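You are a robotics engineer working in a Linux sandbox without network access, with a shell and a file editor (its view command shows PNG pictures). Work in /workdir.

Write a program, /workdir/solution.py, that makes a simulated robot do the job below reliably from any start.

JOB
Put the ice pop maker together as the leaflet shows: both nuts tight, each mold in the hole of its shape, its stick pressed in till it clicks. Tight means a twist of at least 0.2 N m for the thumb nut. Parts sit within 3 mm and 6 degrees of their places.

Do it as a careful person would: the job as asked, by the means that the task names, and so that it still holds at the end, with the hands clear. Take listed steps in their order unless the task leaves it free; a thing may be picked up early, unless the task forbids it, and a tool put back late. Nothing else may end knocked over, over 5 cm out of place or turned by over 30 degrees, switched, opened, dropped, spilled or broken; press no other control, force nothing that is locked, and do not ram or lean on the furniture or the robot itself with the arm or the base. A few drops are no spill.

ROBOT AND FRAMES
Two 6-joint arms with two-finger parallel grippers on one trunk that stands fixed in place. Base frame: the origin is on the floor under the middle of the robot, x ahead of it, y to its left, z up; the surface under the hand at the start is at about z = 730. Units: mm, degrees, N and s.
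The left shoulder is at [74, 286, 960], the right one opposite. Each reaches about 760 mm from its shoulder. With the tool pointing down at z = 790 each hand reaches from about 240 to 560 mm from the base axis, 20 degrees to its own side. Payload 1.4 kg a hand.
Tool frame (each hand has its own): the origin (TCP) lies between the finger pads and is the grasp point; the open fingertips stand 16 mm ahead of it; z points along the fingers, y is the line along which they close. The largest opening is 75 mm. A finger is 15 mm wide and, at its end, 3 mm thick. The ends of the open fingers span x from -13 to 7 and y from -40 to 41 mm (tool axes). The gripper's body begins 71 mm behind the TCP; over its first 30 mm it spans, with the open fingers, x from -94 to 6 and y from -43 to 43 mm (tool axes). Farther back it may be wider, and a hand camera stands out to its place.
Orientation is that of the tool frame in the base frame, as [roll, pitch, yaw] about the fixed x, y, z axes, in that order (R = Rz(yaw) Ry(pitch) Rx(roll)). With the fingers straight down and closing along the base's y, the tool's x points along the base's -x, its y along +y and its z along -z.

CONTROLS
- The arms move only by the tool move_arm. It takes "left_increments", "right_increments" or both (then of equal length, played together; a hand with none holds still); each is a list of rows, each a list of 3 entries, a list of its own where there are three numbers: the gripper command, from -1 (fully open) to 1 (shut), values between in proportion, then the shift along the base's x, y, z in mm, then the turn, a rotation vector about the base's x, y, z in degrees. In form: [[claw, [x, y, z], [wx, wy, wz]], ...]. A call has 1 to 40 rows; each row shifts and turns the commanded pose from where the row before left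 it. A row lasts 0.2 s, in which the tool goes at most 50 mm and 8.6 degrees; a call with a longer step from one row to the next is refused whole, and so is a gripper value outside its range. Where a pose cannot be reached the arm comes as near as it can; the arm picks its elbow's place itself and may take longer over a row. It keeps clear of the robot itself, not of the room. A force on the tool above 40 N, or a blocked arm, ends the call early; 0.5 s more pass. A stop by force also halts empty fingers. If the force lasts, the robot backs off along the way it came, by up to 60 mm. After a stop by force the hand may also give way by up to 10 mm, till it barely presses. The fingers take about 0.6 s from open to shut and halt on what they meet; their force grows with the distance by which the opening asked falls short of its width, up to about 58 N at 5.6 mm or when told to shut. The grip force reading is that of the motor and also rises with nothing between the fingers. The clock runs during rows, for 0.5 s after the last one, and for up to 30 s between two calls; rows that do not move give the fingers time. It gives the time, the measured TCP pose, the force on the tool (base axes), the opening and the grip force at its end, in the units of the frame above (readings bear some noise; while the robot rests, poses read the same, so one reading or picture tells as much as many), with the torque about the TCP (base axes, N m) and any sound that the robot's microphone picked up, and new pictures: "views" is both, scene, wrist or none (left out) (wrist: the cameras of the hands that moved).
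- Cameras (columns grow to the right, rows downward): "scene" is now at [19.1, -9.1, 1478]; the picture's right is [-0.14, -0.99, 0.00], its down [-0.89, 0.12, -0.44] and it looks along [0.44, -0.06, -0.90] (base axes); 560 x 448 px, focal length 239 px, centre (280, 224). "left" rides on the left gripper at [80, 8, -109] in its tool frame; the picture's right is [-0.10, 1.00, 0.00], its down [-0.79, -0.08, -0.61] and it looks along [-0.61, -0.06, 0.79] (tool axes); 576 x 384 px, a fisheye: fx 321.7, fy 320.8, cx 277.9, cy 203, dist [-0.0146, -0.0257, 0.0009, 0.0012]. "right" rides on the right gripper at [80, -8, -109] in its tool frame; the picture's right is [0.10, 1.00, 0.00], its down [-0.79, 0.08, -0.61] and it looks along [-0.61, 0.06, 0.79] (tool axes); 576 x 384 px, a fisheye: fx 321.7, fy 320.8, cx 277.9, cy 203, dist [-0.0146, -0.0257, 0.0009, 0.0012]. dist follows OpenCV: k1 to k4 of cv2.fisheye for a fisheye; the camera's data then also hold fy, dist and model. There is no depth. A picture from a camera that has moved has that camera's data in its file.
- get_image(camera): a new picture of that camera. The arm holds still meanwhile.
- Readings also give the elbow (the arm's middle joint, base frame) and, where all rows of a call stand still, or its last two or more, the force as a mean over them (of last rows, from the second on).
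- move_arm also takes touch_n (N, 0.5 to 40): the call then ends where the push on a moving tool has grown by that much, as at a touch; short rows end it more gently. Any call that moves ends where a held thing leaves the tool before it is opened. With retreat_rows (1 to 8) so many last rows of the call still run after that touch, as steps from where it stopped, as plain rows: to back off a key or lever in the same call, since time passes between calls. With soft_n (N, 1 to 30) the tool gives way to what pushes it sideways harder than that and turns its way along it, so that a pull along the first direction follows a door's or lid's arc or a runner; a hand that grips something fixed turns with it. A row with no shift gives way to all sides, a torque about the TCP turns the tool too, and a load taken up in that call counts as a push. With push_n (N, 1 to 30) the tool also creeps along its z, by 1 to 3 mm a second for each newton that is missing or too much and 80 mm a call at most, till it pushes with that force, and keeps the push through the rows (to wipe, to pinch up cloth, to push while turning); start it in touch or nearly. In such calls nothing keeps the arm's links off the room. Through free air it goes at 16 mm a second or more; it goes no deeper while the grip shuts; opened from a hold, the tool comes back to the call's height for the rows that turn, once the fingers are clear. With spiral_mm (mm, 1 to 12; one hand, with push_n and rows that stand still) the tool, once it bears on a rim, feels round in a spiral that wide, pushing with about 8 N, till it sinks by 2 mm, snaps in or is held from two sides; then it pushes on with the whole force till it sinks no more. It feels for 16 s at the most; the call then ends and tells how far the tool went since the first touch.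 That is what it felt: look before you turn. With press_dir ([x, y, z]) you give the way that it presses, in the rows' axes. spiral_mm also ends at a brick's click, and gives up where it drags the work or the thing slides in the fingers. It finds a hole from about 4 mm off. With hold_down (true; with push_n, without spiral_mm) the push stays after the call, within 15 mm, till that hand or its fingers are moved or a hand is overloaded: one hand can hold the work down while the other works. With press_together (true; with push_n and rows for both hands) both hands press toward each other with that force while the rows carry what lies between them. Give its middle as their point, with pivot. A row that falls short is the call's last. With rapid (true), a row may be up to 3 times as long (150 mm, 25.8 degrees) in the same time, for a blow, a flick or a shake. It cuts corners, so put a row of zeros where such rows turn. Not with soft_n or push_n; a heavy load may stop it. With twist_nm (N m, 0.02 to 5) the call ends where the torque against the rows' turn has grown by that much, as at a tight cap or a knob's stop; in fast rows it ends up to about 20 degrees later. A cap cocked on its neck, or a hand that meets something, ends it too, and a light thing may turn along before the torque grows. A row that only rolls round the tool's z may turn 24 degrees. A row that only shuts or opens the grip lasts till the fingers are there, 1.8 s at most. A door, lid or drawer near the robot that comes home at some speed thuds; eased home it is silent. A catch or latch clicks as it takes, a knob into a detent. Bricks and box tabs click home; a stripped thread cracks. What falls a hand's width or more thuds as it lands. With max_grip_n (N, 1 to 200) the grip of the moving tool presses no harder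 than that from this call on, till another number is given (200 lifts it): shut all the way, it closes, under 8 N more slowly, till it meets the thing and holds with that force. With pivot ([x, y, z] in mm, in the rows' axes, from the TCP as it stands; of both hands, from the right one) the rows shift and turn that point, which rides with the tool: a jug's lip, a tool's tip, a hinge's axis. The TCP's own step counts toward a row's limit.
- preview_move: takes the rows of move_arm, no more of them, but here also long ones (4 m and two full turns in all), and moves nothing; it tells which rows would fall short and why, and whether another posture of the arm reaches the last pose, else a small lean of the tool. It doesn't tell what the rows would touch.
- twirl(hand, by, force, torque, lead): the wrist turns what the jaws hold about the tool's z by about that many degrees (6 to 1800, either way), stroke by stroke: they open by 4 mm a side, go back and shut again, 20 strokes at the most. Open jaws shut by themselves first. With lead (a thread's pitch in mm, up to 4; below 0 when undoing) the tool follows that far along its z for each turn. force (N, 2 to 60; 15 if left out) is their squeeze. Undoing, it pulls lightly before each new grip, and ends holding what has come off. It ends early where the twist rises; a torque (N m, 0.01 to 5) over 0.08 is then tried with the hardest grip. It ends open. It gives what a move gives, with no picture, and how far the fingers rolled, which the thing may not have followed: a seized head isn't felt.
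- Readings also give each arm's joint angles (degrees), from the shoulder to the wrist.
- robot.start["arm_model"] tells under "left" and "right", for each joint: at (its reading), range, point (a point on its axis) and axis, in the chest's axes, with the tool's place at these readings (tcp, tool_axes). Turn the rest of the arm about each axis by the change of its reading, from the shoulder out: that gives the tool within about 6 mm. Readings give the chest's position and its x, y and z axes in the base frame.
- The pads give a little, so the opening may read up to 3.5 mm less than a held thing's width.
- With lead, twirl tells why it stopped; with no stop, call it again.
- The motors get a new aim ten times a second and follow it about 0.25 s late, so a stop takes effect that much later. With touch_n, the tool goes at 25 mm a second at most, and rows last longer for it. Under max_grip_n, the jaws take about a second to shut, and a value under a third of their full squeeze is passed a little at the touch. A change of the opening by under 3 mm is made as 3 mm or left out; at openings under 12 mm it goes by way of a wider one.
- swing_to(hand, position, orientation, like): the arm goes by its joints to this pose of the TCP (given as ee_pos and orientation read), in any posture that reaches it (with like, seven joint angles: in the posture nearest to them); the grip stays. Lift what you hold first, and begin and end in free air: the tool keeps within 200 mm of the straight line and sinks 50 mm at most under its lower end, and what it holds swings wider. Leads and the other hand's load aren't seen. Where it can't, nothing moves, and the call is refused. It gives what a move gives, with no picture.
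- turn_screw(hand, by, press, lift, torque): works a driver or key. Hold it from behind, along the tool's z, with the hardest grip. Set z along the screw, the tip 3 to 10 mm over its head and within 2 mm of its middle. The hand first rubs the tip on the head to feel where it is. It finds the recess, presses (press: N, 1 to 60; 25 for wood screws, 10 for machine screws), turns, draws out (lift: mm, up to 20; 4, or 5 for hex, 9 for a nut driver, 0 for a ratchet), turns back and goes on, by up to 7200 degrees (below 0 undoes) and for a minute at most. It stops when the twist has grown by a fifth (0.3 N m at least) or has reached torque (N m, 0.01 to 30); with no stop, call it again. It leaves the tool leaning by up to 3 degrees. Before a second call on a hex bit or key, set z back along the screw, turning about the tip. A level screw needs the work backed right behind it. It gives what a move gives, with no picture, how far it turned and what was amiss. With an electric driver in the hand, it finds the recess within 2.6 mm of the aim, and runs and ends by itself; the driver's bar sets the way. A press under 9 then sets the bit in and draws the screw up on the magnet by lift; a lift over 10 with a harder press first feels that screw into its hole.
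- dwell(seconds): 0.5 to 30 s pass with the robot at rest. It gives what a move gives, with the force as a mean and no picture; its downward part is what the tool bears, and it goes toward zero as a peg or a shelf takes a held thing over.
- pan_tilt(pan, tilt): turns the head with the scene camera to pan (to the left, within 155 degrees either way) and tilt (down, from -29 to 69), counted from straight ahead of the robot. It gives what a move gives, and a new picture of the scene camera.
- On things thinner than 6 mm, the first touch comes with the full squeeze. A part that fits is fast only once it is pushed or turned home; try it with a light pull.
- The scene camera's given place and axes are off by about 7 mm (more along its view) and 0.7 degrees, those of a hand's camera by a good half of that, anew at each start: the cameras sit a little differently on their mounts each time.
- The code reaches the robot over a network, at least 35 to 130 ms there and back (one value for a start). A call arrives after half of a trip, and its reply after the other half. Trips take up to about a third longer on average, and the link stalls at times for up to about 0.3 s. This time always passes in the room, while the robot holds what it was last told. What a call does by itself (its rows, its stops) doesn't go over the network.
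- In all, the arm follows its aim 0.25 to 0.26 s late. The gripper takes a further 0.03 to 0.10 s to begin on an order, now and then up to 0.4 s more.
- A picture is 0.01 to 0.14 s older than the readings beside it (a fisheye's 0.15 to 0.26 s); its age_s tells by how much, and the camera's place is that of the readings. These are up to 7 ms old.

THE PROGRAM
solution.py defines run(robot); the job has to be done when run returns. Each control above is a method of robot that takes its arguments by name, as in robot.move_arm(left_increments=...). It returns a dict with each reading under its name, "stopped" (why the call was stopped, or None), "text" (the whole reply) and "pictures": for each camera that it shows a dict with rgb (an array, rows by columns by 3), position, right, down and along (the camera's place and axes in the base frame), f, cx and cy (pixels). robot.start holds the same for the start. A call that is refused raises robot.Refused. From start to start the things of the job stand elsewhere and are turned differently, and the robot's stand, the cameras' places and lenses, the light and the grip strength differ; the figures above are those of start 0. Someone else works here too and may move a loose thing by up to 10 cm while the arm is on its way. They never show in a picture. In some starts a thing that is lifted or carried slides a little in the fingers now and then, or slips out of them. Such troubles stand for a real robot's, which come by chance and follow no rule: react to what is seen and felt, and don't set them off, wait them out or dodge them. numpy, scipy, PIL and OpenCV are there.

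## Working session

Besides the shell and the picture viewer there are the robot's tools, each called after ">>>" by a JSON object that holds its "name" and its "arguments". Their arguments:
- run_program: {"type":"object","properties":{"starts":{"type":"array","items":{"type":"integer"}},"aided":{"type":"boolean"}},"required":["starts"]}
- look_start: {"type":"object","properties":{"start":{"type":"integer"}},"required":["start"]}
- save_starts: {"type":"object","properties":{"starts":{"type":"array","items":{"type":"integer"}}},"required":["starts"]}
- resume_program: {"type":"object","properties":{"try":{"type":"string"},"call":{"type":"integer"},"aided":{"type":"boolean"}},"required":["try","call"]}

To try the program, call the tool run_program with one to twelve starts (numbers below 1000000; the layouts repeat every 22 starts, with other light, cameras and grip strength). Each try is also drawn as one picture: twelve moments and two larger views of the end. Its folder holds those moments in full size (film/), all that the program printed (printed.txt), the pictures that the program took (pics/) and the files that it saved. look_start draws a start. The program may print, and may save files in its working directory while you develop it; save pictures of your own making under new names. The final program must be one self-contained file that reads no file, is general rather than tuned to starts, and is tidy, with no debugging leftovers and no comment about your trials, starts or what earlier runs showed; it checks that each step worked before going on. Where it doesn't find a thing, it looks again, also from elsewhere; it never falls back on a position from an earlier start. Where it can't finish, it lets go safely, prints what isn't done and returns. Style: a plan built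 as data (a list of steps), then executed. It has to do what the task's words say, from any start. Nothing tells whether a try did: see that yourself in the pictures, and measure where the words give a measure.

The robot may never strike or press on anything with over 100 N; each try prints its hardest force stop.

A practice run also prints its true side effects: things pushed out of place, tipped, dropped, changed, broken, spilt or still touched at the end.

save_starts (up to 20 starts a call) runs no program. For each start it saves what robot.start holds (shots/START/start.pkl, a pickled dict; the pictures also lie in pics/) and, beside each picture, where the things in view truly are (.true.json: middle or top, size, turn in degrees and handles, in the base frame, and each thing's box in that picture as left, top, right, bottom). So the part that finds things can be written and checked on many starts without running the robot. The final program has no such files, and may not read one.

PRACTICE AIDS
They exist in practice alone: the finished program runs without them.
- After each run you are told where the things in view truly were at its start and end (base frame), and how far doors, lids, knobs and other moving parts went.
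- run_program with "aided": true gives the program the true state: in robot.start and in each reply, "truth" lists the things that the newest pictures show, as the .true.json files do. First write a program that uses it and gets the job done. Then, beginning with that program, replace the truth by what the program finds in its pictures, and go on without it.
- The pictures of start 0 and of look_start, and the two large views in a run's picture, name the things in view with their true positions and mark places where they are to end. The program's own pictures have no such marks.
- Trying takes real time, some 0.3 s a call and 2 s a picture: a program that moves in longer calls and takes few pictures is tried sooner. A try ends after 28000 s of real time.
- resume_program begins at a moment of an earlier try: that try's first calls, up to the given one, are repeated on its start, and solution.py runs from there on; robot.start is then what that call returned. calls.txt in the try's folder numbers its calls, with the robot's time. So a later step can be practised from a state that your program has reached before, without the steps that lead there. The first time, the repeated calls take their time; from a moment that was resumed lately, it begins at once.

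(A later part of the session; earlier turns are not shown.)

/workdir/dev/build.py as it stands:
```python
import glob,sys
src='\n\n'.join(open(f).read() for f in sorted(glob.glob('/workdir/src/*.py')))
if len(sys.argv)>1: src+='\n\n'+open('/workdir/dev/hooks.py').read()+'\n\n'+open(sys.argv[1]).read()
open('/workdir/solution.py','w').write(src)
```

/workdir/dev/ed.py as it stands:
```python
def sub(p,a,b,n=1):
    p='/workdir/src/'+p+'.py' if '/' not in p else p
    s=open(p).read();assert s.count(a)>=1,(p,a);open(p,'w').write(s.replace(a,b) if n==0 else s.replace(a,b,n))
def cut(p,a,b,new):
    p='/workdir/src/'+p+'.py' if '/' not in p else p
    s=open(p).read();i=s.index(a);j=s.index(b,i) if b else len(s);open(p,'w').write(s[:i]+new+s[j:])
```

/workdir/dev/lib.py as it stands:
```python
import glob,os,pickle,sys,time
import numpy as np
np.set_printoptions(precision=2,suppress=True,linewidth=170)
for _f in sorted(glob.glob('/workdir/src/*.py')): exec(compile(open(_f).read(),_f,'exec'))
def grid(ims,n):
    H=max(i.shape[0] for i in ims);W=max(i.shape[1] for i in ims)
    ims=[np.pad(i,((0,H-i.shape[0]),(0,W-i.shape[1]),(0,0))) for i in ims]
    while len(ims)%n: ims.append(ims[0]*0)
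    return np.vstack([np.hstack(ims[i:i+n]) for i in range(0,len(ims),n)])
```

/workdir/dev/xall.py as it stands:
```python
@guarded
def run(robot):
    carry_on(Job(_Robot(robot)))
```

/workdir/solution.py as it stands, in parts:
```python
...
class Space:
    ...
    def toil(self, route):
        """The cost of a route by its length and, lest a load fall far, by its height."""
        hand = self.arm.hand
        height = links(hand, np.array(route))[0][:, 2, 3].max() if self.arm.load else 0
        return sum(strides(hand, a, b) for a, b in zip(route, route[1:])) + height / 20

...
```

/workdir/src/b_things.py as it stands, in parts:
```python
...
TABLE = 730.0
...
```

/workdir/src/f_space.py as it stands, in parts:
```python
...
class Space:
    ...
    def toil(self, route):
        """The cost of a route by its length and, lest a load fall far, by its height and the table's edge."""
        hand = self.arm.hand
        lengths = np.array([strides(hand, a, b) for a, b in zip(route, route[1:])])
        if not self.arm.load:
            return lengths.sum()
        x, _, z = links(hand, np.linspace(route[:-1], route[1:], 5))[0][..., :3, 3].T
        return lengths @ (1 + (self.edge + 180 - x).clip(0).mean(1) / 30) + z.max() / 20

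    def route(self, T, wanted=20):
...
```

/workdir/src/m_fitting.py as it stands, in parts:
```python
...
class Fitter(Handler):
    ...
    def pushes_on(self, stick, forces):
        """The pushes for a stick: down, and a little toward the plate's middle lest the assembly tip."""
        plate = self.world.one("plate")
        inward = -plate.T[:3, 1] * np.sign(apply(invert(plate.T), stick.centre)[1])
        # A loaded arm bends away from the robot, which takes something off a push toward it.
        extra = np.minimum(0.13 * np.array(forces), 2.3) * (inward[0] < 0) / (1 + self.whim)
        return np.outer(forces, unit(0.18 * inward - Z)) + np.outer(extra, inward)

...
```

```bash
cd /workdir/dev; head -12 vw.py; export OMP_NUM_THREADS=1 OPENBLAS_NUM_THREADS=1; (python3 t120.py 13 19 > /tmp/c13.txt 2>&1 &) ; python3 t120.py 0 4 > /tmp/c0.txt 2>&1; sleep 15; cat /tmp/c13.txt /tmp/c0.txt | awk '!/CARRY/ || ($0~/edge/)' | cut -c1-110
```

```text
exec(open("/workdir/dev/lib.py").read())
import os
exec(compile(open('/workdir/dev/hooks.py').read(),'hooks','exec'))
load,dump=_load,_dump
def oldlog(run):
    L=pickle.load(open(f'/workdir/runs/{run}/log.pkl','rb'))
    for i in range(1,len(L)):
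        for k,v in L[i-1][2].items():
            if k!='pictures': L[i][2].setdefault(k,v)
    return [l[2] for l in L]
def folder(run): return sorted(glob.glob(f'/workdir/runs/{run}'))[-1]
def log(run):
layout 13 [[263.0, -585.0], [672.0, 487.0]]
CARRY stand         n 29 edge  225  162  164 near  0 z  813  951  824 y  -442    60
CARRY stand         n 21 edge  318  163  163 near  0 z  813  937  822 y  -445  -178
CARRY plate         n 21 edge  221  163  163 near  0 z  841  880  865 y   -60   337
CARRY nut           n 31 edge  160  160  164 near  0 z  775  904  861 y  -469  -178
CARRY nut           n 33 edge  112  112  162 near  0 z  825 1004  866 y  -398     8
CARRY nut           n 10 edge  162  162  165 near  0 z  863  870  861 y     6    61
CARRY round mold    n 24 edge  157  152  207 near  0 z  814  930  884 y  -127   136
CARRY square mold   n 18 edge  219  187  205 near  0 z  814  914  886 y   -61   209
CARRY flat mold     n 19 edge  311  204  204 near  0 z  812  932  885 y     5   208
CARRY round mold    n 18 edge  134  120  120 near  0 z  813  931  886 y     6   207
CARRY square mold   n 19 edge  222  120  121 near  0 z  814  918  885 y   -59   183
CARRY flat mold     n 19 edge  311  117  117 near  0 z  812  966  885 y  -127   140
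CARRY round stick   n 31 edge  222  203  207 near  0 z  871  930  911 y  -272  -123
CARRY square stick  n 16 edge  300  206  206 near  0 z  873  948  911 y  -345   -58
CARRY flat stick    n 31 edge  225  205  205 near  0 z  871 1007  912 y  -342    11
CARRY round stick   n 15 edge   31   31  125 near  3 z  820  978  940 y  -215   -20
CARRY round stick   n 21 edge  129  120  120 near  0 z  941  968  912 y   -18    18
CARRY square stick  n 34 edge   50   45   80 near  8 z  784 1030  889 y  -312   101
CARRY square stick  n 38 edge   83   83  123 near  0 z  889 1098  913 y   -60   112
CARRY flat stick    n 12 edge  292  120  120 near  0 z  872  930  910 y  -268  -125
  LEFT []
layout 19 [[270.0, -544.0], [695.0, 552.0]]
CARRY stand         n 28 edge  318  169  169 near  0 z  810 1004  824 y  -385   115
CARRY stand         n 22 edge  219  169  169 near  0 z  815  958  823 y  -387  -119
CARRY plate         n 23 edge  217  168  168 near  0 z  841  875  864 y    -2   372
CARRY nut           n 44 edge  153  153  169 near  0 z  789  921  861 y  -408   -87
CARRY nut           n 21 edge   62   50  165 near  6 z  785  901  868 y  -243    63
CARRY nut           n 36 edge  168  168  170 near  0 z  861  881  861 y    61   118
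CARRY round mold    n 16 edge   97   97  212 near  0 z  814  952  884 y   -68   198
CARRY square mold   n 16 edge  220  210  211 near  0 z  815  903  886 y    -4   199
CARRY flat mold     n 19 edge  307  210  210 near  0 z  814  935  885 y    62   365
CARRY round mold    n 21 edge  129  125  125 near  0 z  815  931  885 y    63   263
CARRY square mold   n 19 edge  219  125  125 near  0 z  816  927  885 y    -3   262
CARRY flat mold     n 20 edge  310  123  123 near  0 z  813  994  885 y   -72   194
CARRY round stick   n 11 edge  221  212  212 near  0 z  873  936  911 y  -212   -68
CARRY square stick  n 16 edge  297  212  212 near  0 z  872  944  911 y  -287    -3
CARRY flat stick    n 14 edge  296  210  210 near  0 z  873  935  912 y  -209    65
CARRY round stick   n 42 edge  166  166  183 near  0 z  826 1013 1008 y  -397    88
CARRY round stick   n  8 edge  183  125  125 near  0 z 1003 1003  912 y    64    86
CARRY square stick  n 41 edge   74   61  182 near  4 z  824 1023  958 y  -210   -17
CARRY square stick  n 14 edge  188  125  125 near  0 z  961 1013  912 y   -34    -2
CARRY flat stick    n 25 edge   59   59  145 near  1 z  776  929  922 y  -413   -55
CARRY flat stick    n 22 edge  148  125  125 near  0 z  921  988  912 y  -104   -59
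  LEFT []
layout 0 [[172.0, -590.0], [584.0, 492.0]]
CARRY stand         n 32 edge  310  264  267 near  0 z  813  927  824 y  -441    64
CARRY stand         n 20 edge  218  217  267 near  0 z  822  901  824 y  -441  -172
CARRY plate         n 21 edge  214  202  266 near  0 z  844  892  866 y   -56   321
CARRY nut           n 41 edge   80   80  267 near  0 z  781  929  862 y  -456  -171
CARRY nut           n 27 edge   72   71  265 near  0 z  781  901  869 y  -291    26
CARRY nut           n 39 edge  265  220  268 near  0 z  865  882  861 y    23    76
CARRY round mold    n 20 edge  126  123  310 near  0 z  815  928  884 y  -121   149
CARRY square mold   n 25 edge  215  184  311 near  0 z  814  918  884 y   -56   149
CARRY flat mold     n 18 edge  308  308  311 near  0 z  811  917  886 y    12   148
CARRY round mold    n 14 edge  132  132  224 near  0 z  813  904  887 y    11   206
CARRY square mold   n 19 edge  220  220  224 near  0 z  814  926  886 y   -55   207
CARRY flat mold     n 30 edge  309  223  226 near  0 z  815  949  887 y  -124   209
CARRY round stick   n 32 edge  231  231  288 near  0 z  827 1001  997 y  -432   103
CARRY round stick   n 13 edge  289  214  214 near  0 z  992 1026 1026 y    23    98
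CARRY round stick   n 33 edge  219  219  309 near  0 z 1023 1023  913 y  -121    22
CARRY square stick  n 38 edge  286  217  309 near  0 z  874  929  912 y  -340   -50
CARRY flat stick    n 15 edge  298  298  310 near  0 z  874  965  912 y  -264    15
CARRY round stick   n 29 edge   76   76  260 near  0 z  824  988  988 y  -428    54
CARRY round stick   n 27 edge  261  168  223 near  0 z  982  990  912 y   -61    48
  plug near round stick: rw3t12c6.5A over lw11t85c0.5 >roun t15 Plt20 (22s) | 
CARRY square stick  n 21 edge   28   28  235 near  6 z  788  952  933 y  -234    61
CARRY square stick  n 19 edge  239  223  223 near  0 z  935  986  911 y   -55    60
CARRY flat stick    n 42 edge  148  148  256 near  0 z  784 1027 1012 y  -522    18
CARRY flat stick    n 36 edge  257  171  171 near  0 z 1010 1010  930 y    21   193
CARRY flat stick    n 21 edge  175  175  224 near  0 z  930  975  911 y  -122    80
  LEFT []
layout 4 [[278.0, -570.0], [696.0, 530.0]]
CARRY stand         n 28 edge  213  163  163 near  0 z  813  965  825 y  -405    99
CARRY stand         n 22 edge  304  162  162 near  0 z  815  945  822 y  -404  -137
CARRY plate         n 21 edge  211  162  162 near  0 z  844  878  864 y   -19   356
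CARRY nut           n 34 edge   57   56  160 near  5 z  776  936  863 y  -259  -134
CARRY nut           n 42 edge  262  164  164 near  0 z  825  962  866 y  -361    43
CARRY nut           n  8 edge  168  164  164 near  0 z  864  877  861 y    44   101
CARRY round mold    n 20 edge   77   75  206 near  0 z  816  936  884 y   -85   175
CARRY square mold   n 19 edge  214  208  208 near  0 z  810  920  886 y   -18   246
CARRY flat mold     n 24 edge  299  203  203 near  0 z  816  905  885 y    45   246
CARRY round mold    n 16 edge  123  112  119 near  0 z  813  939  885 y    48   240
CARRY square mold   n 18 edge  196  118  119 near  0 z  814  934  885 y   -20   162
CARRY flat mold     n 26 edge  301  117  117 near  0 z  813  962  885 y   -86   183
CARRY round stick   n 13 edge  210  198  207 near  0 z  876  924  911 y  -228   -84
CARRY square stick  n 16 edge  290  205  205 near  0 z  875  987  911 y  -303   -18
CARRY flat stick    n 18 edge  287  204  204 near  0 z  876  923  912 y  -255    49
CARRY round stick   n 44 edge   36   35  150 near  6 z  787 1031  905 y  -388    14
CARRY round stick   n 24 edge  155  119  119 near  0 z  909 1071  912 y   -83    49
CARRY square stick  n 24 edge   89   89  149 near  0 z  791 1042 1042 y  -427    45
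CARRY square stick  n 12 edge  152  119  119 near  0 z 1037 1037  913 y   -21    41
CARRY flat stick    n 31 edge  211  119  119 near  0 z  872  979  911 y  -333   -81
  LEFT []
```

```bash
cd /workdir/dev; cat > /tmp/e2.py <<'EOF'
from ed import *
sub('f_space','''        return lengths @ (1 + (self.edge + 180 - x).clip(0).mean(1) / 30) + z.max() / 20
''','''        bounce = 50 + 0.6 * (z - TABLE)
        return lengths @ (1 + (self.edge + bounce - x).clip(0).mean(1) / 40) + z.max() / 20
''')
EOF
PYTHONPATH=. python3 /tmp/e2.py; export OMP_NUM_THREADS=1 OPENBLAS_NUM_THREADS=1; (python3 t120.py 13 19 > /tmp/c13.txt 2>&1 &) ; python3 t120.py 0 4 > /tmp/c0.txt 2>&1; sleep 15; cat /tmp/c13.txt /tmp/c0.txt | awk '!/CARRY/ || /stick|nut|stand/' | cut -c1-80
```

```text
layout 13 [[263.0, -585.0], [672.0, 487.0]]
CARRY stand         n 29 edge  225  162  164 near  0 z  813  951  824 y  -442   
CARRY stand         n 21 edge  318  163  163 near  0 z  813  937  822 y  -445  -
CARRY nut           n 31 edge  159  150  164 near  0 z  775  890  861 y  -469  -
CARRY nut           n 35 edge  108  108  162 near  0 z  827  886  866 y  -401   
CARRY nut           n 10 edge  162  162  165 near  0 z  863  870  861 y     6   
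CARRY round stick   n 31 edge  222  203  207 near  0 z  871  930  911 y  -272  -
CARRY square stick  n 16 edge  300  206  206 near  0 z  873  948  911 y  -345   
CARRY flat stick    n 33 edge  227  205  205 near  0 z  872 1012  912 y  -359   
CARRY round stick   n 17 edge   29   29  125 near  6 z  820  952  940 y  -214   
CARRY round stick   n 21 edge  129  120  120 near  0 z  941  968  912 y   -18   
CARRY square stick  n 39 edge   49   44   80 near  7 z  784 1105  889 y  -314   
CARRY square stick  n 38 edge   83   83  123 near  0 z  889 1098  913 y   -60   
CARRY flat stick    n 12 edge  292  120  120 near  0 z  872  930  910 y  -268  -
  LEFT []
layout 19 [[270.0, -544.0], [695.0, 552.0]]
CARRY stand         n 29 edge  312  155  169 near  0 z  815  931  824 y  -388   
CARRY stand         n 22 edge  219  169  169 near  0 z  815  958  823 y  -387  -
CARRY nut           n 41 edge  151  144  169 near  0 z  792  868  862 y  -409  -
CARRY nut           n 21 edge   62   50  165 near  6 z  785  901  868 y  -243   
CARRY nut           n 35 edge  167  167  170 near  0 z  861  884  861 y    36   
CARRY round stick   n 11 edge  221  212  212 near  0 z  873  936  911 y  -212   
CARRY square stick  n 16 edge  297  212  212 near  0 z  872  944  911 y  -287   
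CARRY flat stick    n 17 edge  292  210  210 near  0 z  877  940  912 y  -217   
CARRY round stick   n 34 edge  163  163  174 near  0 z  824  969  937 y  -388   
CARRY round stick   n 11 edge  172  125  125 near  0 z  934  934  911 y    51   
CARRY square stick  n 37 edge   73   72  141 near  0 z  828  954  933 y  -194   
CARRY square stick  n 12 edge  144  125  125 near  0 z  933  954  911 y   -83   
CARRY flat stick    n 21 edge   51   51  106 near  6 z  776  901  901 y  -372  -
CARRY flat stick    n 18 edge  110  110  127 near  0 z  901  997  912 y  -153   
  LEFT []
layout 0 [[172.0, -590.0], [584.0, 492.0]]
CARRY stand         n 32 edge  310  264  267 near  0 z  813  927  824 y  -441   
CARRY stand         n 20 edge  218  217  267 near  0 z  822  901  824 y  -441  -
CARRY nut           n 38 edge   82   82  268 near  0 z  776  922  862 y  -472  -
CARRY nut           n 44 edge   74   72  268 near  0 z  780  915  866 y  -292   
CARRY nut           n  9 edge  260  209  269 near  0 z  863  881  861 y    22   
CARRY round stick   n 30 edge  253  202  202 near  0 z  826 1033 1033 y  -428   
CARRY round stick   n  9 edge  209  209  310 near  0 z 1031 1031  914 y  -120   
CARRY square stick  n 38 edge  293  250  309 near  0 z  878  965  912 y  -343   
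CARRY flat stick    n 15 edge  298  298  310 near  0 z  872  951  912 y  -265   
CARRY round stick   n 31 edge   75   75  275 near  0 z  822 1042 1042 y  -435   
CARRY round stick   n 26 edge  276  222  222 near  0 z 1036 1036  912 y   -57   
  plug near round stick: rw44t5c6.4A over lw11t90c0.7 >roun t15 Plt20 (26s) | 
CARRY square stick  n 20 edge   33   33  166 near  2 z  788 1027 1027 y  -235   
CARRY square stick  n 25 edge  172  172  223 near  0 z 1030 1112  911 y   -54   
CARRY flat stick    n 46 edge  149  149  285 near  0 z  785 1019  968 y  -511   
CARRY flat stick    n 35 edge  287  153  153 near  0 z  967  970  892 y    16   
CARRY flat stick    n 26 edge  154  152  223 near  0 z  895  984  912 y  -125   
  LEFT []
layout 4 [[278.0, -570.0], [696.0, 530.0]]
CARRY stand         n 28 edge  212  158  163 near  0 z  813  929  825 y  -404   
CARRY stand         n 23 edge  304  162  162 near  0 z  814  923  822 y  -404  -
CARRY nut           n 30 edge   57   55  160 near  7 z  776  897  863 y  -216  -
CARRY nut           n 41 edge  260  159  159 near  0 z  825  916  866 y  -566   
CARRY nut           n  8 edge  155  130  164 near  0 z  862  872  861 y    49   
CARRY round stick   n 10 edge  215  207  207 near  0 z  874  921  911 y  -228   
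CARRY square stick  n 16 edge  289  205  205 near  0 z  876  972  911 y  -305   
CARRY flat stick    n 15 edge  290  204  204 near  0 z  872  936  912 y  -226   
CARRY round stick   n 38 edge   36   35  128 near  7 z  788  983  956 y  -331   
CARRY round stick   n 17 edge  132  119  119 near  0 z  952  966  912 y    -0   
CARRY square stick  n 21 edge   92   92  151 near  0 z  788  938  938 y  -426   
CARRY square stick  n 14 edge  151  120  120 near  0 z  936  944  911 y   -72   
CARRY flat stick    n 30 edge  211  119  119 near  0 z  871  947  911 y  -319   
  LEFT []
```

```bash
cd /workdir
rm -rf dev/src_047; cp -r src dev/src_047; python3 dev/build.py /workdir/dev/xall.py; python3 -m py_compile solution.py && echo ok; df -h /workdir | tail -1; free -m | head -2; pgrep -fa "t120|dry"
```

```text
ok
/dev/vda        252G   16G   66G  20% /
               total        used        free      shared  buff/cache   available
Mem:            3984         427        3330          13         515        3557
```

>>> {"name": "run_program", "arguments": {"starts": [78,65,58,54,107,101,200,201,203,207,212,214], "aided": true}}

```text
start 78: the program ran to its end; ended at 1819 s after 1010 calls; force stops 0; side effects: none; picture: runs/047_start78/film.png
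truly, at the start (base frame, mm): freezer base middle [440.0, -165.0, 747.0], turned -90.0 degrees; end stand middle [390.0, -550.0, 782.0], turned -90.0 degrees; end stand middle [485.0, -550.0, 782.0], turned -90.0 degrees; mold plate middle [390.0, 210.0, 761.0], turned 0.0 degrees; round mold middle [300.0, 100.0, 782.0], turned 0.0 degrees; round mold middle [300.0, 38.0, 782.0], turned 0.0 degrees; square mold middle [390.0, 100.0, 782.0], turned 0.0 degrees; square mold middle [390.0, 38.0, 782.0], turned 0.0 degrees; flat mold middle [480.0, 100.0, 782.0], turned 0.0 degrees; flat mold middle [480.0, 38.0, 782.0], turned 0.0 degrees; thumb nut middle [315.0, -520.0, 747.0], turned -90.0 degrees; thumb nut middle [275.0, -580.0, 747.0], turned -90.0 degrees; round pop stick middle [390.0, -380.0, 800.0], turned -90.0 degrees; round pop stick middle [231.0, -511.0, 754.0], turned -170.0 degrees; square pop stick middle [465.0, -455.0, 800.0], turned -90.0 degrees; square pop stick middle [315.0, -380.0, 800.0], turned -90.0 degrees
truly, at the end (base frame, mm): freezer base middle [430.0, -162.0, 747.0], turned -87.0 degrees; end stand middle [424.0, -44.0, 794.0], turned -87.0 degrees; end stand middle [438.0, -280.0, 794.0], turned -87.0 degrees; mold plate middle [431.0, -162.0, 831.0], turned -86.0 degrees; round mold middle [383.0, -100.0, 797.0], turned -28.0 degrees; round mold middle [477.0, -224.0, 797.0], turned -50.0 degrees; square mold middle [388.0, -165.0, 797.0], turned 4.0 degrees; square mold middle [473.0, -159.0, 797.0], turned 4.0 degrees; flat mold middle [392.0, -230.0, 797.0], turned -86.0 degrees; flat mold middle [469.0, -93.0, 797.0], turned -85.0 degrees; thumb nut middle [438.0, -280.0, 834.0], turned 74.0 degrees; thumb nut middle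 [424.0, -44.0, 834.0], turned -109.0 degrees; round pop stick middle [477.0, -224.0, 834.0], turned -85.0 degrees; round pop stick middle [383.0, -100.0, 834.0], turned -83.0 degrees; square pop stick middle [388.0, -165.0, 834.0], turned 93.0 degrees; square pop stick middle [473.0, -159.0, 834.0], turned 94.0 degrees
left [] fails 0 t 1819.1

start 65: the program ran to its end; ended at 1860 s after 912 calls; force stops 0; side effects: none; picture: runs/047_start65/film.png
truly, at the start (base frame, mm): freezer base middle [440.0, -115.0, 747.0], turned -90.0 degrees; end stand middle [379.0, -502.0, 782.0], turned -91.0 degrees; end stand middle [474.0, -504.0, 782.0], turned -91.0 degrees; mold plate middle [390.0, 260.0, 761.0], turned 0.0 degrees; round mold middle [300.0, 150.0, 782.0], turned 0.0 degrees; round mold middle [328.0, 68.0, 782.0], turned -13.0 degrees; square mold middle [390.0, 150.0, 782.0], turned 0.0 degrees; square mold middle [390.0, 88.0, 782.0], turned 0.0 degrees; flat mold middle [480.0, 150.0, 782.0], turned 0.0 degrees; flat mold middle [480.0, 88.0, 782.0], turned 0.0 degrees; thumb nut middle [222.0, -304.0, 743.0], turned -99.0 degrees; thumb nut middle [276.0, -500.0, 747.0], turned 83.0 degrees; round pop stick middle [381.0, -332.0, 800.0], turned -91.0 degrees; round pop stick middle [244.0, -427.0, 762.0], turned 145.0 degrees; square pop stick middle [455.0, -409.0, 800.0], turned -91.0 degrees; square pop stick middle [306.0, -331.0, 800.0], turned -91.0 degrees
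truly, at the end (base frame, mm): freezer base middle [413.0, -113.0, 747.0], turned -86.0 degrees; end stand middle [421.0, -230.0, 794.0], turned -87.0 degrees; mold plate middle [413.0, -113.0, 831.0], turned -86.0 degrees; round mold middle [365.0, -51.0, 797.0], turned -20.0 degrees; round mold middle [460.0, -176.0, 797.0], turned -61.0 degrees; square mold middle [370.0, -117.0, 797.0], turned 4.0 degrees; square mold middle [456.0, -110.0, 797.0], turned -85.0 degrees; flat mold middle [451.0, -44.0, 797.0], turned -86.0 degrees; flat mold middle [375.0, -182.0, 797.0], turned -85.0 degrees; thumb nut middle [405.0, 5.0, 834.0], turned 92.0 degrees; thumb nut middle [421.0, -230.0, 834.0], turned -45.0 degrees; round pop stick middle [460.0, -176.0, 834.0], turned 96.0 degrees; round pop stick middle [365.0, -51.0, 834.0], turned -86.0 degrees; square pop stick middle [370.0, -117.0, 834.0], turned 94.0 degrees; square pop stick middle [456.0, -110.0, 834.0], turned 95.0 degrees; flat pop stick middle [451.0, -44.0, 834.0], turned 95.0 degrees
left [] fails 0 t 1859.6

start 58: the program ran to its end; ended at 2281 s after 1130 calls; force stops 0; side effects: none; picture: runs/047_start58/film.png
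truly, at the start (base frame, mm): freezer base middle [490.0, 35.0, 747.0], turned -90.0 degrees; end stand middle [440.0, -350.0, 782.0], turned -90.0 degrees; end stand middle [535.0, -350.0, 782.0], turned -90.0 degrees; mold plate middle [440.0, 410.0, 761.0], turned 0.0 degrees; round mold middle [350.0, 300.0, 782.0], turned 0.0 degrees; round mold middle [350.0, 238.0, 782.0], turned 0.0 degrees; square mold middle [440.0, 300.0, 782.0], turned 0.0 degrees; square mold middle [440.0, 238.0, 782.0], turned 0.0 degrees; flat mold middle [530.0, 300.0, 782.0], turned 0.0 degrees; flat mold middle [530.0, 238.0, 782.0], turned 0.0 degrees; thumb nut middle [365.0, -320.0, 747.0], turned -90.0 degrees; thumb nut middle [297.0, -347.0, 747.0], turned 44.0 degrees; round pop stick middle [299.0, -229.0, 762.0], turned 80.0 degrees; round pop stick middle [436.0, -185.0, 762.0], turned -70.0 degrees; square pop stick middle [515.0, -255.0, 800.0], turned -90.0 degrees; square pop stick middle [276.0, -115.0, 753.0], turned 123.0 degrees
truly, at the end (base frame, mm): freezer base middle [447.0, 33.0, 747.0], turned -90.0 degrees; end stand middle [448.0, 151.0, 794.0], turned -91.0 degrees; mold plate middle [447.0, 32.0, 831.0], turned -90.0 degrees; round mold middle [491.0, -33.0, 797.0], turned 30.0 degrees; round mold middle [405.0, 99.0, 797.0], turned -3.0 degrees; square mold middle [405.0, 32.0, 797.0], turned 1.0 degrees; square mold middle [490.0, 33.0, 797.0], turned 90.0 degrees; flat mold middle [490.0, 98.0, 797.0], turned -90.0 degrees; flat mold middle [404.0, -34.0, 797.0], turned -90.0 degrees; thumb nut middle [448.0, 151.0, 834.0], turned -64.0 degrees; thumb nut middle [447.0, -85.0, 834.0], turned -151.0 degrees; round pop stick middle [405.0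, 99.0, 834.0], turned -90.0 degrees; round pop stick middle [491.0, -33.0, 834.0], turned 87.0 degrees; square pop stick middle [490.0, 33.0, 834.0], turned -89.0 degrees; square pop stick middle [405.0, 32.0, 834.0], turned 90.0 degrees; flat pop stick middle [490.0, 98.0, 834.0], turned -92.0 degrees
left [] fails 1 t 2281.2

start 54: the program ran to its end; ended at 1698 s after 880 calls; force stops 0; side effects: none; picture: runs/047_start54/film.png
truly, at the start (base frame, mm): freezer base middle [440.0, -65.0, 747.0], turned -90.0 degrees; end stand middle [390.0, -450.0, 782.0], turned -90.0 degrees; end stand middle [485.0, -450.0, 782.0], turned -90.0 degrees; mold plate middle [390.0, 310.0, 761.0], turned 0.0 degrees; round mold middle [300.0, 200.0, 782.0], turned 0.0 degrees; round mold middle [300.0, 138.0, 782.0], turned 0.0 degrees; square mold middle [390.0, 200.0, 782.0], turned 0.0 degrees; square mold middle [390.0, 138.0, 782.0], turned 0.0 degrees; flat mold middle [480.0, 200.0, 782.0], turned 0.0 degrees; flat mold middle [480.0, 138.0, 782.0], turned 0.0 degrees; thumb nut middle [260.0, -410.0, 747.0], turned 58.0 degrees; thumb nut middle [324.0, -456.0, 747.0], turned 147.0 degrees; round pop stick middle [390.0, -280.0, 800.0], turned -90.0 degrees; round pop stick middle [315.0, -355.0, 800.0], turned -90.0 degrees; square pop stick middle [467.0, -402.0, 760.0], turned -32.0 degrees; square pop stick middle [315.0, -280.0, 800.0], turned -90.0 degrees
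truly, at the end (base frame, mm): freezer base middle [436.0, -63.0, 747.0], turned -88.0 degrees; end stand middle [440.0, -181.0, 794.0], turned -89.0 degrees; mold plate middle [436.0, -63.0, 831.0], turned -88.0 degrees; round mold middle [390.0, 1.0, 797.0], turned 51.0 degrees; round mold middle [481.0, -128.0, 797.0], turned -33.0 degrees; square mold middle [392.0, -65.0, 797.0], turned -88.0 degrees; square mold middle [478.0, -61.0, 797.0], turned 2.0 degrees; flat mold middle [476.0, 5.0, 797.0], turned -88.0 degrees; flat mold middle [396.0, -131.0, 797.0], turned -88.0 degrees; thumb nut middle [432.0, 55.0, 834.0], turned -60.0 degrees; thumb nut middle [440.0, -181.0, 834.0], turned -49.0 degrees; round pop stick middle [390.0, 1.0, 834.0], turned -88.0 degrees; round pop stick middle [481.0, -128.0, 834.0], turned 93.0 degrees; square pop stick middle [392.0, -65.0, 834.0], turned 93.0 degrees; square pop stick middle [478.0, -61.0, 834.0], turned -87.0 degrees; flat pop stick middle [396.0, -131.0, 835.0], turned -88.0 degrees
left [] fails 0 t 1697.8

start 107: the program ran to its end; ended at 2311 s after 1124 calls; force stops 0; side effects: none; picture: runs/047_start107/film.png
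truly, at the start (base frame, mm): freezer base middle [540.0, -15.0, 747.0], turned -90.0 degrees; end stand middle [490.0, -400.0, 782.0], turned -90.0 degrees; end stand middle [585.0, -400.0, 782.0], turned -90.0 degrees; mold plate middle [490.0, 360.0, 761.0], turned 0.0 degrees; round mold middle [400.0, 250.0, 782.0], turned 0.0 degrees; round mold middle [362.0, 187.0, 782.0], turned -98.0 degrees; square mold middle [490.0, 250.0, 782.0], turned 0.0 degrees; square mold middle [490.0, 188.0, 782.0], turned 0.0 degrees; flat mold middle [580.0, 250.0, 782.0], turned 0.0 degrees; flat mold middle [580.0, 188.0, 782.0], turned 0.0 degrees; thumb nut middle [422.0, -421.0, 747.0], turned 78.0 degrees; thumb nut middle [334.0, -254.0, 744.0], turned -161.0 degrees; round pop stick middle [490.0, -230.0, 800.0], turned -90.0 degrees; round pop stick middle [445.0, -357.0, 762.0], turned -112.0 degrees; square pop stick middle [565.0, -305.0, 800.0], turned -90.0 degrees; square pop stick middle [360.0, -205.0, 760.0], turned -92.0 degrees
truly, at the end (base frame, mm): freezer base middle [450.0, -13.0, 747.0], turned -90.0 degrees; end stand middle [450.0, 105.0, 794.0], turned -91.0 degrees; end stand middle [450.0, -131.0, 794.0], turned -91.0 degrees; mold plate middle [449.0, -12.0, 831.0], turned -90.0 degrees; round mold middle [406.0, 52.0, 797.0], turned -30.0 degrees; round mold middle [493.0, -78.0, 797.0], turned -132.0 degrees; square mold middle [492.0, -12.0, 797.0], turned 0.0 degrees; square mold middle [406.0, -13.0, 797.0], turned 0.0 degrees; flat mold middle [492.0, 54.0, 797.0], turned -89.0 degrees; flat mold middle [407.0, -79.0, 797.0], turned -90.0 degrees; thumb nut middle [450.0, -131.0, 834.0], turned -57.0 degrees; thumb nut middle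 [450.0, 105.0, 834.0], turned -44.0 degrees; round pop stick middle [493.0, -78.0, 834.0], turned -92.0 degrees; round pop stick middle [406.0, 52.0, 834.0], turned -88.0 degrees; square pop stick middle [492.0, -12.0, 834.0], turned -89.0 degrees; square pop stick middle [406.0, -13.0, 834.0], turned -88.0 degrees
left [] fails 3 t 2311.4

start 101: the program ran to its end; ended at 1933 s after 966 calls; force stops 0; side effects: none; picture: runs/047_start101/film.png
truly, at the start (base frame, mm): freezer base middle [540.0, -65.0, 747.0], turned -90.0 degrees; end stand middle [490.0, -450.0, 782.0], turned -90.0 degrees; end stand middle [585.0, -450.0, 782.0], turned -90.0 degrees; mold plate middle [487.0, 313.0, 761.0], turned 0.0 degrees; round mold middle [398.0, 202.0, 782.0], turned 0.0 degrees; round mold middle [423.0, 130.0, 782.0], turned -105.0 degrees; square mold middle [488.0, 203.0, 782.0], turned 0.0 degrees; square mold middle [488.0, 141.0, 782.0], turned 0.0 degrees; flat mold middle [578.0, 203.0, 782.0], turned 0.0 degrees; flat mold middle [578.0, 141.0, 782.0], turned 0.0 degrees; thumb nut middle [376.0, -408.0, 747.0], turned -139.0 degrees; thumb nut middle [427.0, -479.0, 747.0], turned 95.0 degrees; round pop stick middle [490.0, -280.0, 800.0], turned -90.0 degrees; round pop stick middle [294.0, -244.0, 754.0], turned -166.0 degrees; square pop stick middle [565.0, -355.0, 800.0], turned -90.0 degrees; square pop stick middle [315.0, -313.0, 753.0], turned 154.0 degrees
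truly, at the end (base frame, mm): freezer base middle [444.0, -59.0, 747.0], turned -87.0 degrees; end stand middle [439.0, 59.0, 794.0], turned -88.0 degrees; end stand middle [450.0, -177.0, 794.0], turned -88.0 degrees; mold plate middle [444.0, -59.0, 831.0], turned -87.0 degrees; round mold middle [397.0, 4.0, 797.0], turned -12.0 degrees; round mold middle [490.0, -123.0, 797.0], turned -151.0 degrees; square mold middle [401.0, -61.0, 797.0], turned 3.0 degrees; square mold middle [486.0, -57.0, 797.0], turned 93.0 degrees; flat mold middle [483.0, 10.0, 797.0], turned -87.0 degrees; flat mold middle [404.0, -126.0, 797.0], turned -87.0 degrees; thumb nut middle [450.0, -177.0, 834.0], turned 94.0 degrees; thumb nut middle [439.0, 59.0, 834.0], turned 137.0 degrees; round pop stick middle [490.0, -123.0, 834.0], turned -88.0 degrees; round pop stick middle [397.0, 4.0, 834.0], turned -87.0 degrees; square pop stick middle [486.0, -57.0, 834.0], turned -89.0 degrees; square pop stick middle [401.0, -61.0, 834.0], turned -87.0 degrees
left [] fails 1 t 1932.6

start 200: the program ran to its end; ended at 1836 s after 948 calls; force stops 0; side effects: none; picture: runs/047_start200/film.png
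truly, at the start (base frame, mm): freezer base middle [490.0, -65.0, 747.0], turned -90.0 degrees; end stand middle [440.0, -450.0, 782.0], turned -90.0 degrees; end stand middle [535.0, -450.0, 782.0], turned -90.0 degrees; mold plate middle [440.0, 310.0, 761.0], turned 0.0 degrees; round mold middle [350.0, 200.0, 782.0], turned 0.0 degrees; round mold middle [350.0, 138.0, 782.0], turned 0.0 degrees; square mold middle [440.0, 200.0, 782.0], turned 0.0 degrees; square mold middle [453.0, 124.0, 782.0], turned 109.0 degrees; flat mold middle [530.0, 200.0, 782.0], turned 0.0 degrees; flat mold middle [530.0, 138.0, 782.0], turned 0.0 degrees; thumb nut middle [308.0, -341.0, 747.0], turned 151.0 degrees; thumb nut middle [317.0, -444.0, 747.0], turned -65.0 degrees; round pop stick middle [440.0, -280.0, 800.0], turned -90.0 degrees; round pop stick middle [365.0, -355.0, 800.0], turned -90.0 degrees; square pop stick middle [515.0, -355.0, 800.0], turned -90.0 degrees; square pop stick middle [279.0, -252.0, 752.0], turned -149.0 degrees
truly, at the end (base frame, mm): freezer base middle [429.0, -69.0, 747.0], turned -91.0 degrees; end stand middle [428.0, -187.0, 794.0], turned -91.0 degrees; mold plate middle [429.0, -68.0, 831.0], turned -90.0 degrees; round mold middle [385.0, -1.0, 797.0], turned -33.0 degrees; round mold middle [471.0, -133.0, 797.0], turned -60.0 degrees; square mold middle [386.0, -68.0, 797.0], turned 0.0 degrees; square mold middle [471.0, -68.0, 797.0], turned -180.0 degrees; flat mold middle [471.0, -2.0, 797.0], turned -90.0 degrees; flat mold middle [386.0, -134.0, 797.0], turned -91.0 degrees; thumb nut middle [430.0, 49.0, 834.0], turned -70.0 degrees; thumb nut middle [428.0, -187.0, 834.0], turned 136.0 degrees; round pop stick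 middle [385.0, -1.0, 834.0], turned -90.0 degrees; round pop stick middle [471.0, -133.0, 834.0], turned 91.0 degrees; square pop stick middle [471.0, -68.0, 834.0], turned 90.0 degrees; square pop stick middle [386.0, -68.0, 834.0], turned -90.0 degrees; flat pop stick middle [471.0, -3.0, 834.0], turned -89.0 degrees
left [] fails 0 t 1836.5

start 201: the program ran to its end; ended at 2585 s after 1345 calls; force stops 0; side effects: none; picture: runs/047_start201/film.png
truly, at the start (base frame, mm): freezer base middle [562.0, -61.0, 747.0], turned -88.0 degrees; end stand middle [540.0, -450.0, 782.0], turned -90.0 degrees; end stand middle [635.0, -450.0, 782.0], turned -90.0 degrees; mold plate middle [540.0, 310.0, 761.0], turned 0.0 degrees; round mold middle [450.0, 200.0, 782.0], turned 0.0 degrees; round mold middle [427.0, 118.0, 782.0], turned -92.0 degrees; square mold middle [540.0, 200.0, 782.0], turned 0.0 degrees; square mold middle [540.0, 138.0, 782.0], turned 0.0 degrees; flat mold middle [630.0, 200.0, 782.0], turned 0.0 degrees; flat mold middle [630.0, 138.0, 782.0], turned 0.0 degrees; thumb nut middle [383.0, -475.0, 744.0], turned 150.0 degrees; thumb nut middle [414.0, -338.0, 747.0], turned 18.0 degrees; round pop stick middle [470.0, -440.0, 762.0], turned 83.0 degrees; round pop stick middle [465.0, -355.0, 800.0], turned -90.0 degrees; square pop stick middle [615.0, -355.0, 800.0], turned -90.0 degrees; square pop stick middle [358.0, -275.0, 753.0], turned 175.0 degrees
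truly, at the end (base frame, mm): freezer base middle [434.0, -69.0, 747.0], turned -100.0 degrees; end stand middle [415.0, -185.0, 794.0], turned -100.0 degrees; mold plate middle [434.0, -69.0, 831.0], turned -99.0 degrees; round mold middle [403.0, 3.0, 797.0], turned -18.0 degrees; round mold middle [467.0, -142.0, 797.0], turned -38.0 degrees; square mold middle [392.0, -62.0, 797.0], turned -100.0 degrees; square mold middle [477.0, -77.0, 797.0], turned -9.0 degrees; flat mold middle [487.0, -11.0, 797.0], turned -99.0 degrees; flat mold middle [382.0, -127.0, 797.0], turned -99.0 degrees; thumb nut middle [415.0, -185.0, 834.0], turned -62.0 degrees; thumb nut middle [454.0, 47.0, 834.0], turned -178.0 degrees; round pop stick middle [403.0, 3.0, 834.0], turned -99.0 degrees; round pop stick middle [467.0, -142.0, 834.0], turned 82.0 degrees; square pop stick middle [477.0, -77.0, 834.0], turned -100.0 degrees; square pop stick middle [392.0, -62.0, 834.0], turned -97.0 degrees; flat pop stick middle [487.0, -11.0, 834.0], turned 81.0 degrees
left [] fails 9 t 2585.3

start 203: the program ran to its end; ended at 1853 s after 974 calls; force stops 0; side effects: none; picture: runs/047_start203/film.png
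truly, at the start (base frame, mm): freezer base middle [440.0, -15.0, 747.0], turned -90.0 degrees; end stand middle [390.0, -400.0, 782.0], turned -90.0 degrees; end stand middle [485.0, -400.0, 782.0], turned -90.0 degrees; mold plate middle [390.0, 360.0, 761.0], turned 0.0 degrees; round mold middle [300.0, 250.0, 782.0], turned 0.0 degrees; round mold middle [294.0, 167.0, 782.0], turned 41.0 degrees; square mold middle [390.0, 250.0, 782.0], turned 0.0 degrees; square mold middle [370.0, 166.0, 782.0], turned 11.0 degrees; flat mold middle [480.0, 250.0, 782.0], turned 0.0 degrees; flat mold middle [480.0, 188.0, 782.0], turned 0.0 degrees; thumb nut middle [235.0, -310.0, 744.0], turned -105.0 degrees; thumb nut middle [239.0, -371.0, 745.0], turned -49.0 degrees; round pop stick middle [390.0, -230.0, 800.0], turned -90.0 degrees; round pop stick middle [328.0, -446.0, 762.0], turned -63.0 degrees; square pop stick middle [465.0, -305.0, 800.0], turned -90.0 degrees; square pop stick middle [315.0, -230.0, 800.0], turned -90.0 degrees
truly, at the end (base frame, mm): freezer base middle [440.0, -15.0, 747.0], turned -90.0 degrees; end stand middle [440.0, 103.0, 794.0], turned -90.0 degrees; mold plate middle [441.0, -16.0, 831.0], turned -90.0 degrees; round mold middle [397.0, 50.0, 797.0], turned -82.0 degrees; round mold middle [483.0, -82.0, 797.0], turned -3.0 degrees; square mold middle [398.0, -16.0, 797.0], turned 0.0 degrees; square mold middle [484.0, -15.0, 797.0], turned 0.0 degrees; flat mold middle [483.0, 50.0, 797.0], turned -89.0 degrees; flat mold middle [398.0, -81.0, 797.0], turned -90.0 degrees; thumb nut middle [440.0, -133.0, 834.0], turned -86.0 degrees; thumb nut middle [440.0, 103.0, 834.0], turned 144.0 degrees; round pop stick middle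 [483.0, -82.0, 834.0], turned -95.0 degrees; round pop stick middle [397.0, 50.0, 834.0], turned -89.0 degrees; square pop stick middle [398.0, -16.0, 834.0], turned 91.0 degrees; square pop stick middle [484.0, -15.0, 834.0], turned -89.0 degrees; flat pop stick middle [483.0, 50.0, 834.0], turned 91.0 degrees
left [] fails 2 t 1852.9

start 207: the program ran to its end; ended at 1738 s after 889 calls; force stops 0; side effects: none; picture: runs/047_start207/film.png
truly, at the start (base frame, mm): freezer base middle [540.0, -65.0, 747.0], turned -90.0 degrees; end stand middle [490.0, -450.0, 782.0], turned -90.0 degrees; end stand middle [585.0, -450.0, 782.0], turned -90.0 degrees; mold plate middle [490.0, 310.0, 761.0], turned 0.0 degrees; round mold middle [400.0, 200.0, 782.0], turned 0.0 degrees; round mold middle [400.0, 138.0, 782.0], turned 0.0 degrees; square mold middle [490.0, 200.0, 782.0], turned 0.0 degrees; square mold middle [470.0, 126.0, 782.0], turned -178.0 degrees; flat mold middle [580.0, 200.0, 782.0], turned 0.0 degrees; flat mold middle [580.0, 138.0, 782.0], turned 0.0 degrees; thumb nut middle [334.0, -319.0, 744.0], turned -8.0 degrees; thumb nut middle [366.0, -272.0, 747.0], turned 84.0 degrees; round pop stick middle [490.0, -280.0, 800.0], turned -90.0 degrees; round pop stick middle [433.0, -393.0, 762.0], turned 34.0 degrees; square pop stick middle [565.0, -355.0, 800.0], turned -90.0 degrees; square pop stick middle [415.0, -280.0, 800.0], turned -90.0 degrees
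truly, at the end (base frame, mm): freezer base middle [375.0, -61.0, 747.0], turned -90.0 degrees; end stand middle [376.0, 57.0, 794.0], turned -91.0 degrees; end stand middle [375.0, -179.0, 794.0], turned -91.0 degrees; mold plate middle [375.0, -61.0, 831.0], turned -90.0 degrees; round mold middle [331.0, 4.0, 797.0], turned -31.0 degrees; round mold middle [418.0, -126.0, 797.0], turned -13.0 degrees; square mold middle [332.0, -61.0, 797.0], turned -90.0 degrees; square mold middle [418.0, -61.0, 797.0], turned -180.0 degrees; flat mold middle [418.0, 6.0, 797.0], turned -90.0 degrees; flat mold middle [332.0, -127.0, 797.0], turned -89.0 degrees; thumb nut middle [375.0, -179.0, 834.0], turned 141.0 degrees; thumb nut middle [376.0, 57.0, 834.0], turned -56.0 degrees; round pop stick middle [418.0, -126.0, 834.0], turned -90.0 degrees; round pop stick middle [331.0, 4.0, 834.0], turned 90.0 degrees; square pop stick middle [332.0, -61.0, 834.0], turned -90.0 degrees; square pop stick middle [418.0, -61.0, 834.0], turned -90.0 degrees
left [] fails 1 t 1738.2

start 212: the program ran to its end; ended at 2553 s after 1295 calls; force stops 0; side effects: none; picture: runs/047_start212/film.png
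truly, at the start (base frame, mm): freezer base middle [490.0, 35.0, 747.0], turned -90.0 degrees; end stand middle [440.0, -350.0, 782.0], turned -90.0 degrees; end stand middle [535.0, -350.0, 782.0], turned -90.0 degrees; mold plate middle [440.0, 410.0, 761.0], turned 0.0 degrees; round mold middle [350.0, 300.0, 782.0], turned 0.0 degrees; round mold middle [350.0, 238.0, 782.0], turned 0.0 degrees; square mold middle [440.0, 300.0, 782.0], turned 0.0 degrees; square mold middle [440.0, 238.0, 782.0], turned 0.0 degrees; flat mold middle [530.0, 300.0, 782.0], turned 0.0 degrees; flat mold middle [530.0, 238.0, 782.0], turned 0.0 degrees; thumb nut middle [365.0, -320.0, 747.0], turned -90.0 degrees; thumb nut middle [297.0, -347.0, 747.0], turned 44.0 degrees; round pop stick middle [299.0, -229.0, 762.0], turned 80.0 degrees; round pop stick middle [436.0, -185.0, 762.0], turned -70.0 degrees; square pop stick middle [515.0, -255.0, 800.0], turned -90.0 degrees; square pop stick middle [276.0, -115.0, 753.0], turned 123.0 degrees
truly, at the end (base frame, mm): freezer base middle [438.0, 35.0, 747.0], turned -87.0 degrees; end stand middle [431.0, 153.0, 794.0], turned -87.0 degrees; mold plate middle [438.0, 35.0, 831.0], turned -86.0 degrees; round mold middle [391.0, 98.0, 797.0], turned -13.0 degrees; round mold middle [485.0, -27.0, 797.0], turned 35.0 degrees; square mold middle [481.0, 37.0, 797.0], turned 4.0 degrees; square mold middle [395.0, 33.0, 797.0], turned 4.0 degrees; flat mold middle [476.0, 104.0, 797.0], turned -86.0 degrees; flat mold middle [399.0, -34.0, 797.0], turned -87.0 degrees; thumb nut middle [431.0, 153.0, 834.0], turned -23.0 degrees; thumb nut middle [445.0, -83.0, 834.0], turned -145.0 degrees; round pop stick middle [391.0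, 98.0, 834.0], turned -85.0 degrees; round pop stick middle [485.0, -27.0, 834.0], turned -84.0 degrees; square pop stick middle [481.0, 37.0, 834.0], turned -85.0 degrees; square pop stick middle [395.0, 33.0, 834.0], turned -86.0 degrees; flat pop stick middle [476.0, 103.0, 834.0], turned -86.0 degrees
left [] fails 3 t 2553.0

start 214: the program ran to its end; ended at 1940 s after 940 calls; force stops 0; side effects: none; picture: runs/047_start214/film.png
truly, at the start (base frame, mm): freezer base middle [540.0, -165.0, 747.0], turned -90.0 degrees; end stand middle [490.0, -550.0, 782.0], turned -90.0 degrees; end stand middle [585.0, -550.0, 782.0], turned -90.0 degrees; mold plate middle [490.0, 210.0, 761.0], turned 0.0 degrees; round mold middle [400.0, 100.0, 782.0], turned 0.0 degrees; round mold middle [400.0, 38.0, 782.0], turned 0.0 degrees; square mold middle [490.0, 100.0, 782.0], turned 0.0 degrees; square mold middle [490.0, 38.0, 782.0], turned 0.0 degrees; flat mold middle [580.0, 100.0, 782.0], turned 0.0 degrees; flat mold middle [580.0, 38.0, 782.0], turned 0.0 degrees; thumb nut middle [360.0, -550.0, 747.0], turned 152.0 degrees; thumb nut middle [419.0, -582.0, 747.0], turned 50.0 degrees; round pop stick middle [490.0, -380.0, 800.0], turned -90.0 degrees; round pop stick middle [415.0, -455.0, 800.0], turned -90.0 degrees; square pop stick middle [562.0, -499.0, 760.0], turned -39.0 degrees; square pop stick middle [358.0, -388.0, 760.0], turned -113.0 degrees
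truly, at the end (base frame, mm): freezer base middle [417.0, -169.0, 747.0], turned -91.0 degrees; end stand middle [415.0, -287.0, 794.0], turned -92.0 degrees; mold plate middle [417.0, -170.0, 831.0], turned -91.0 degrees; round mold middle [375.0, -102.0, 797.0], turned -59.0 degrees; round mold middle [459.0, -236.0, 797.0], turned -38.0 degrees; square mold middle [375.0, -169.0, 797.0], turned -1.0 degrees; square mold middle [460.0, -170.0, 797.0], turned -1.0 degrees; flat mold middle [461.0, -104.0, 797.0], turned -91.0 degrees; flat mold middle [373.0, -235.0, 797.0], turned 89.0 degrees; thumb nut middle [415.0, -287.0, 834.0], turned -66.0 degrees; thumb nut middle [420.0, -51.0, 834.0], turned 172.0 degrees; round pop stick middle [459.0, -236.0, 834.0], turned 89.0 degrees; round pop stick middle [375.0, -102.0, 834.0], turned 89.0 degrees; square pop stick middle [375.0, -169.0, 834.0], turned 89.0 degrees; square pop stick middle [460.0, -170.0, 834.0], turned -91.0 degrees; flat pop stick middle [374.0, -234.0, 834.0], turned -91.0 degrees
left [] fails 2 t 1939.8
```

```bash
cd /workdir; cp dev/clean_042.py solution.py; for d in runs/047_start*; do echo "$(basename $d): $(tail -1 $d/out.txt | cut -c1-100)"; grep -h "attempt\|While" $d/out.txt | cut -c1-130 | head -8; done
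```

```text
047_start101: left [] fails 1 t 1932.6
screw right nut, attempt 1: the nut is not where it was
047_start107: left [] fails 3 t 2311.4
draw near base, attempt 1: the base has moved
place left stand, attempt 1: the stand does not go in
place left stand, attempt 2: the stand has moved
047_start200: left [] fails 0 t 1836.5
047_start201: left [] fails 9 t 2585.3
screw left nut, attempt 1: no way is found to bring the nut to its place
screw left nut, attempt 2: no way is found to bring the nut to its place
screw left nut, attempt 3: no way is found to bring the nut to its place
screw left nut, attempt 4: the nut does not go in
place far round mold, attempt 1: the right arm was stopped on its way: stopped in row 9 (right hand): the held thing left the tool
place far round mold, attempt 2: the round mold has slipped out of the right hand
place near square mold, attempt 1: the round mold is not where it was
place near square mold, attempt 2: the left arm was stopped on its way: stopped in row 6 (left hand): the held thing left the tool
047_start203: left [] fails 2 t 1852.9
screw right nut, attempt 1: the nut is not between the fingers
screw right nut, attempt 2: the nut has moved
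047_start207: left [] fails 1 t 1738.2
draw near base, attempt 1: the base is not where it was
047_start212: left [] fails 3 t 2553.0
place left stand, attempt 1: the stand does not go in
place left stand, attempt 2: the stand has moved
screw left nut, attempt 1: the nut is not between the fingers
047_start214: left [] fails 2 t 1939.8
plug near square stick, attempt 1: other things lie in the way of the rack
plug near square stick, attempt 2: other things lie in the way of the rack
047_start54: left [] fails 0 t 1697.8
047_start58: left [] fails 1 t 2281.2
place left stand, attempt 1: the stand does not go in
047_start65: left [] fails 0 t 1859.6
047_start78: left [] fails 0 t 1819.1
```

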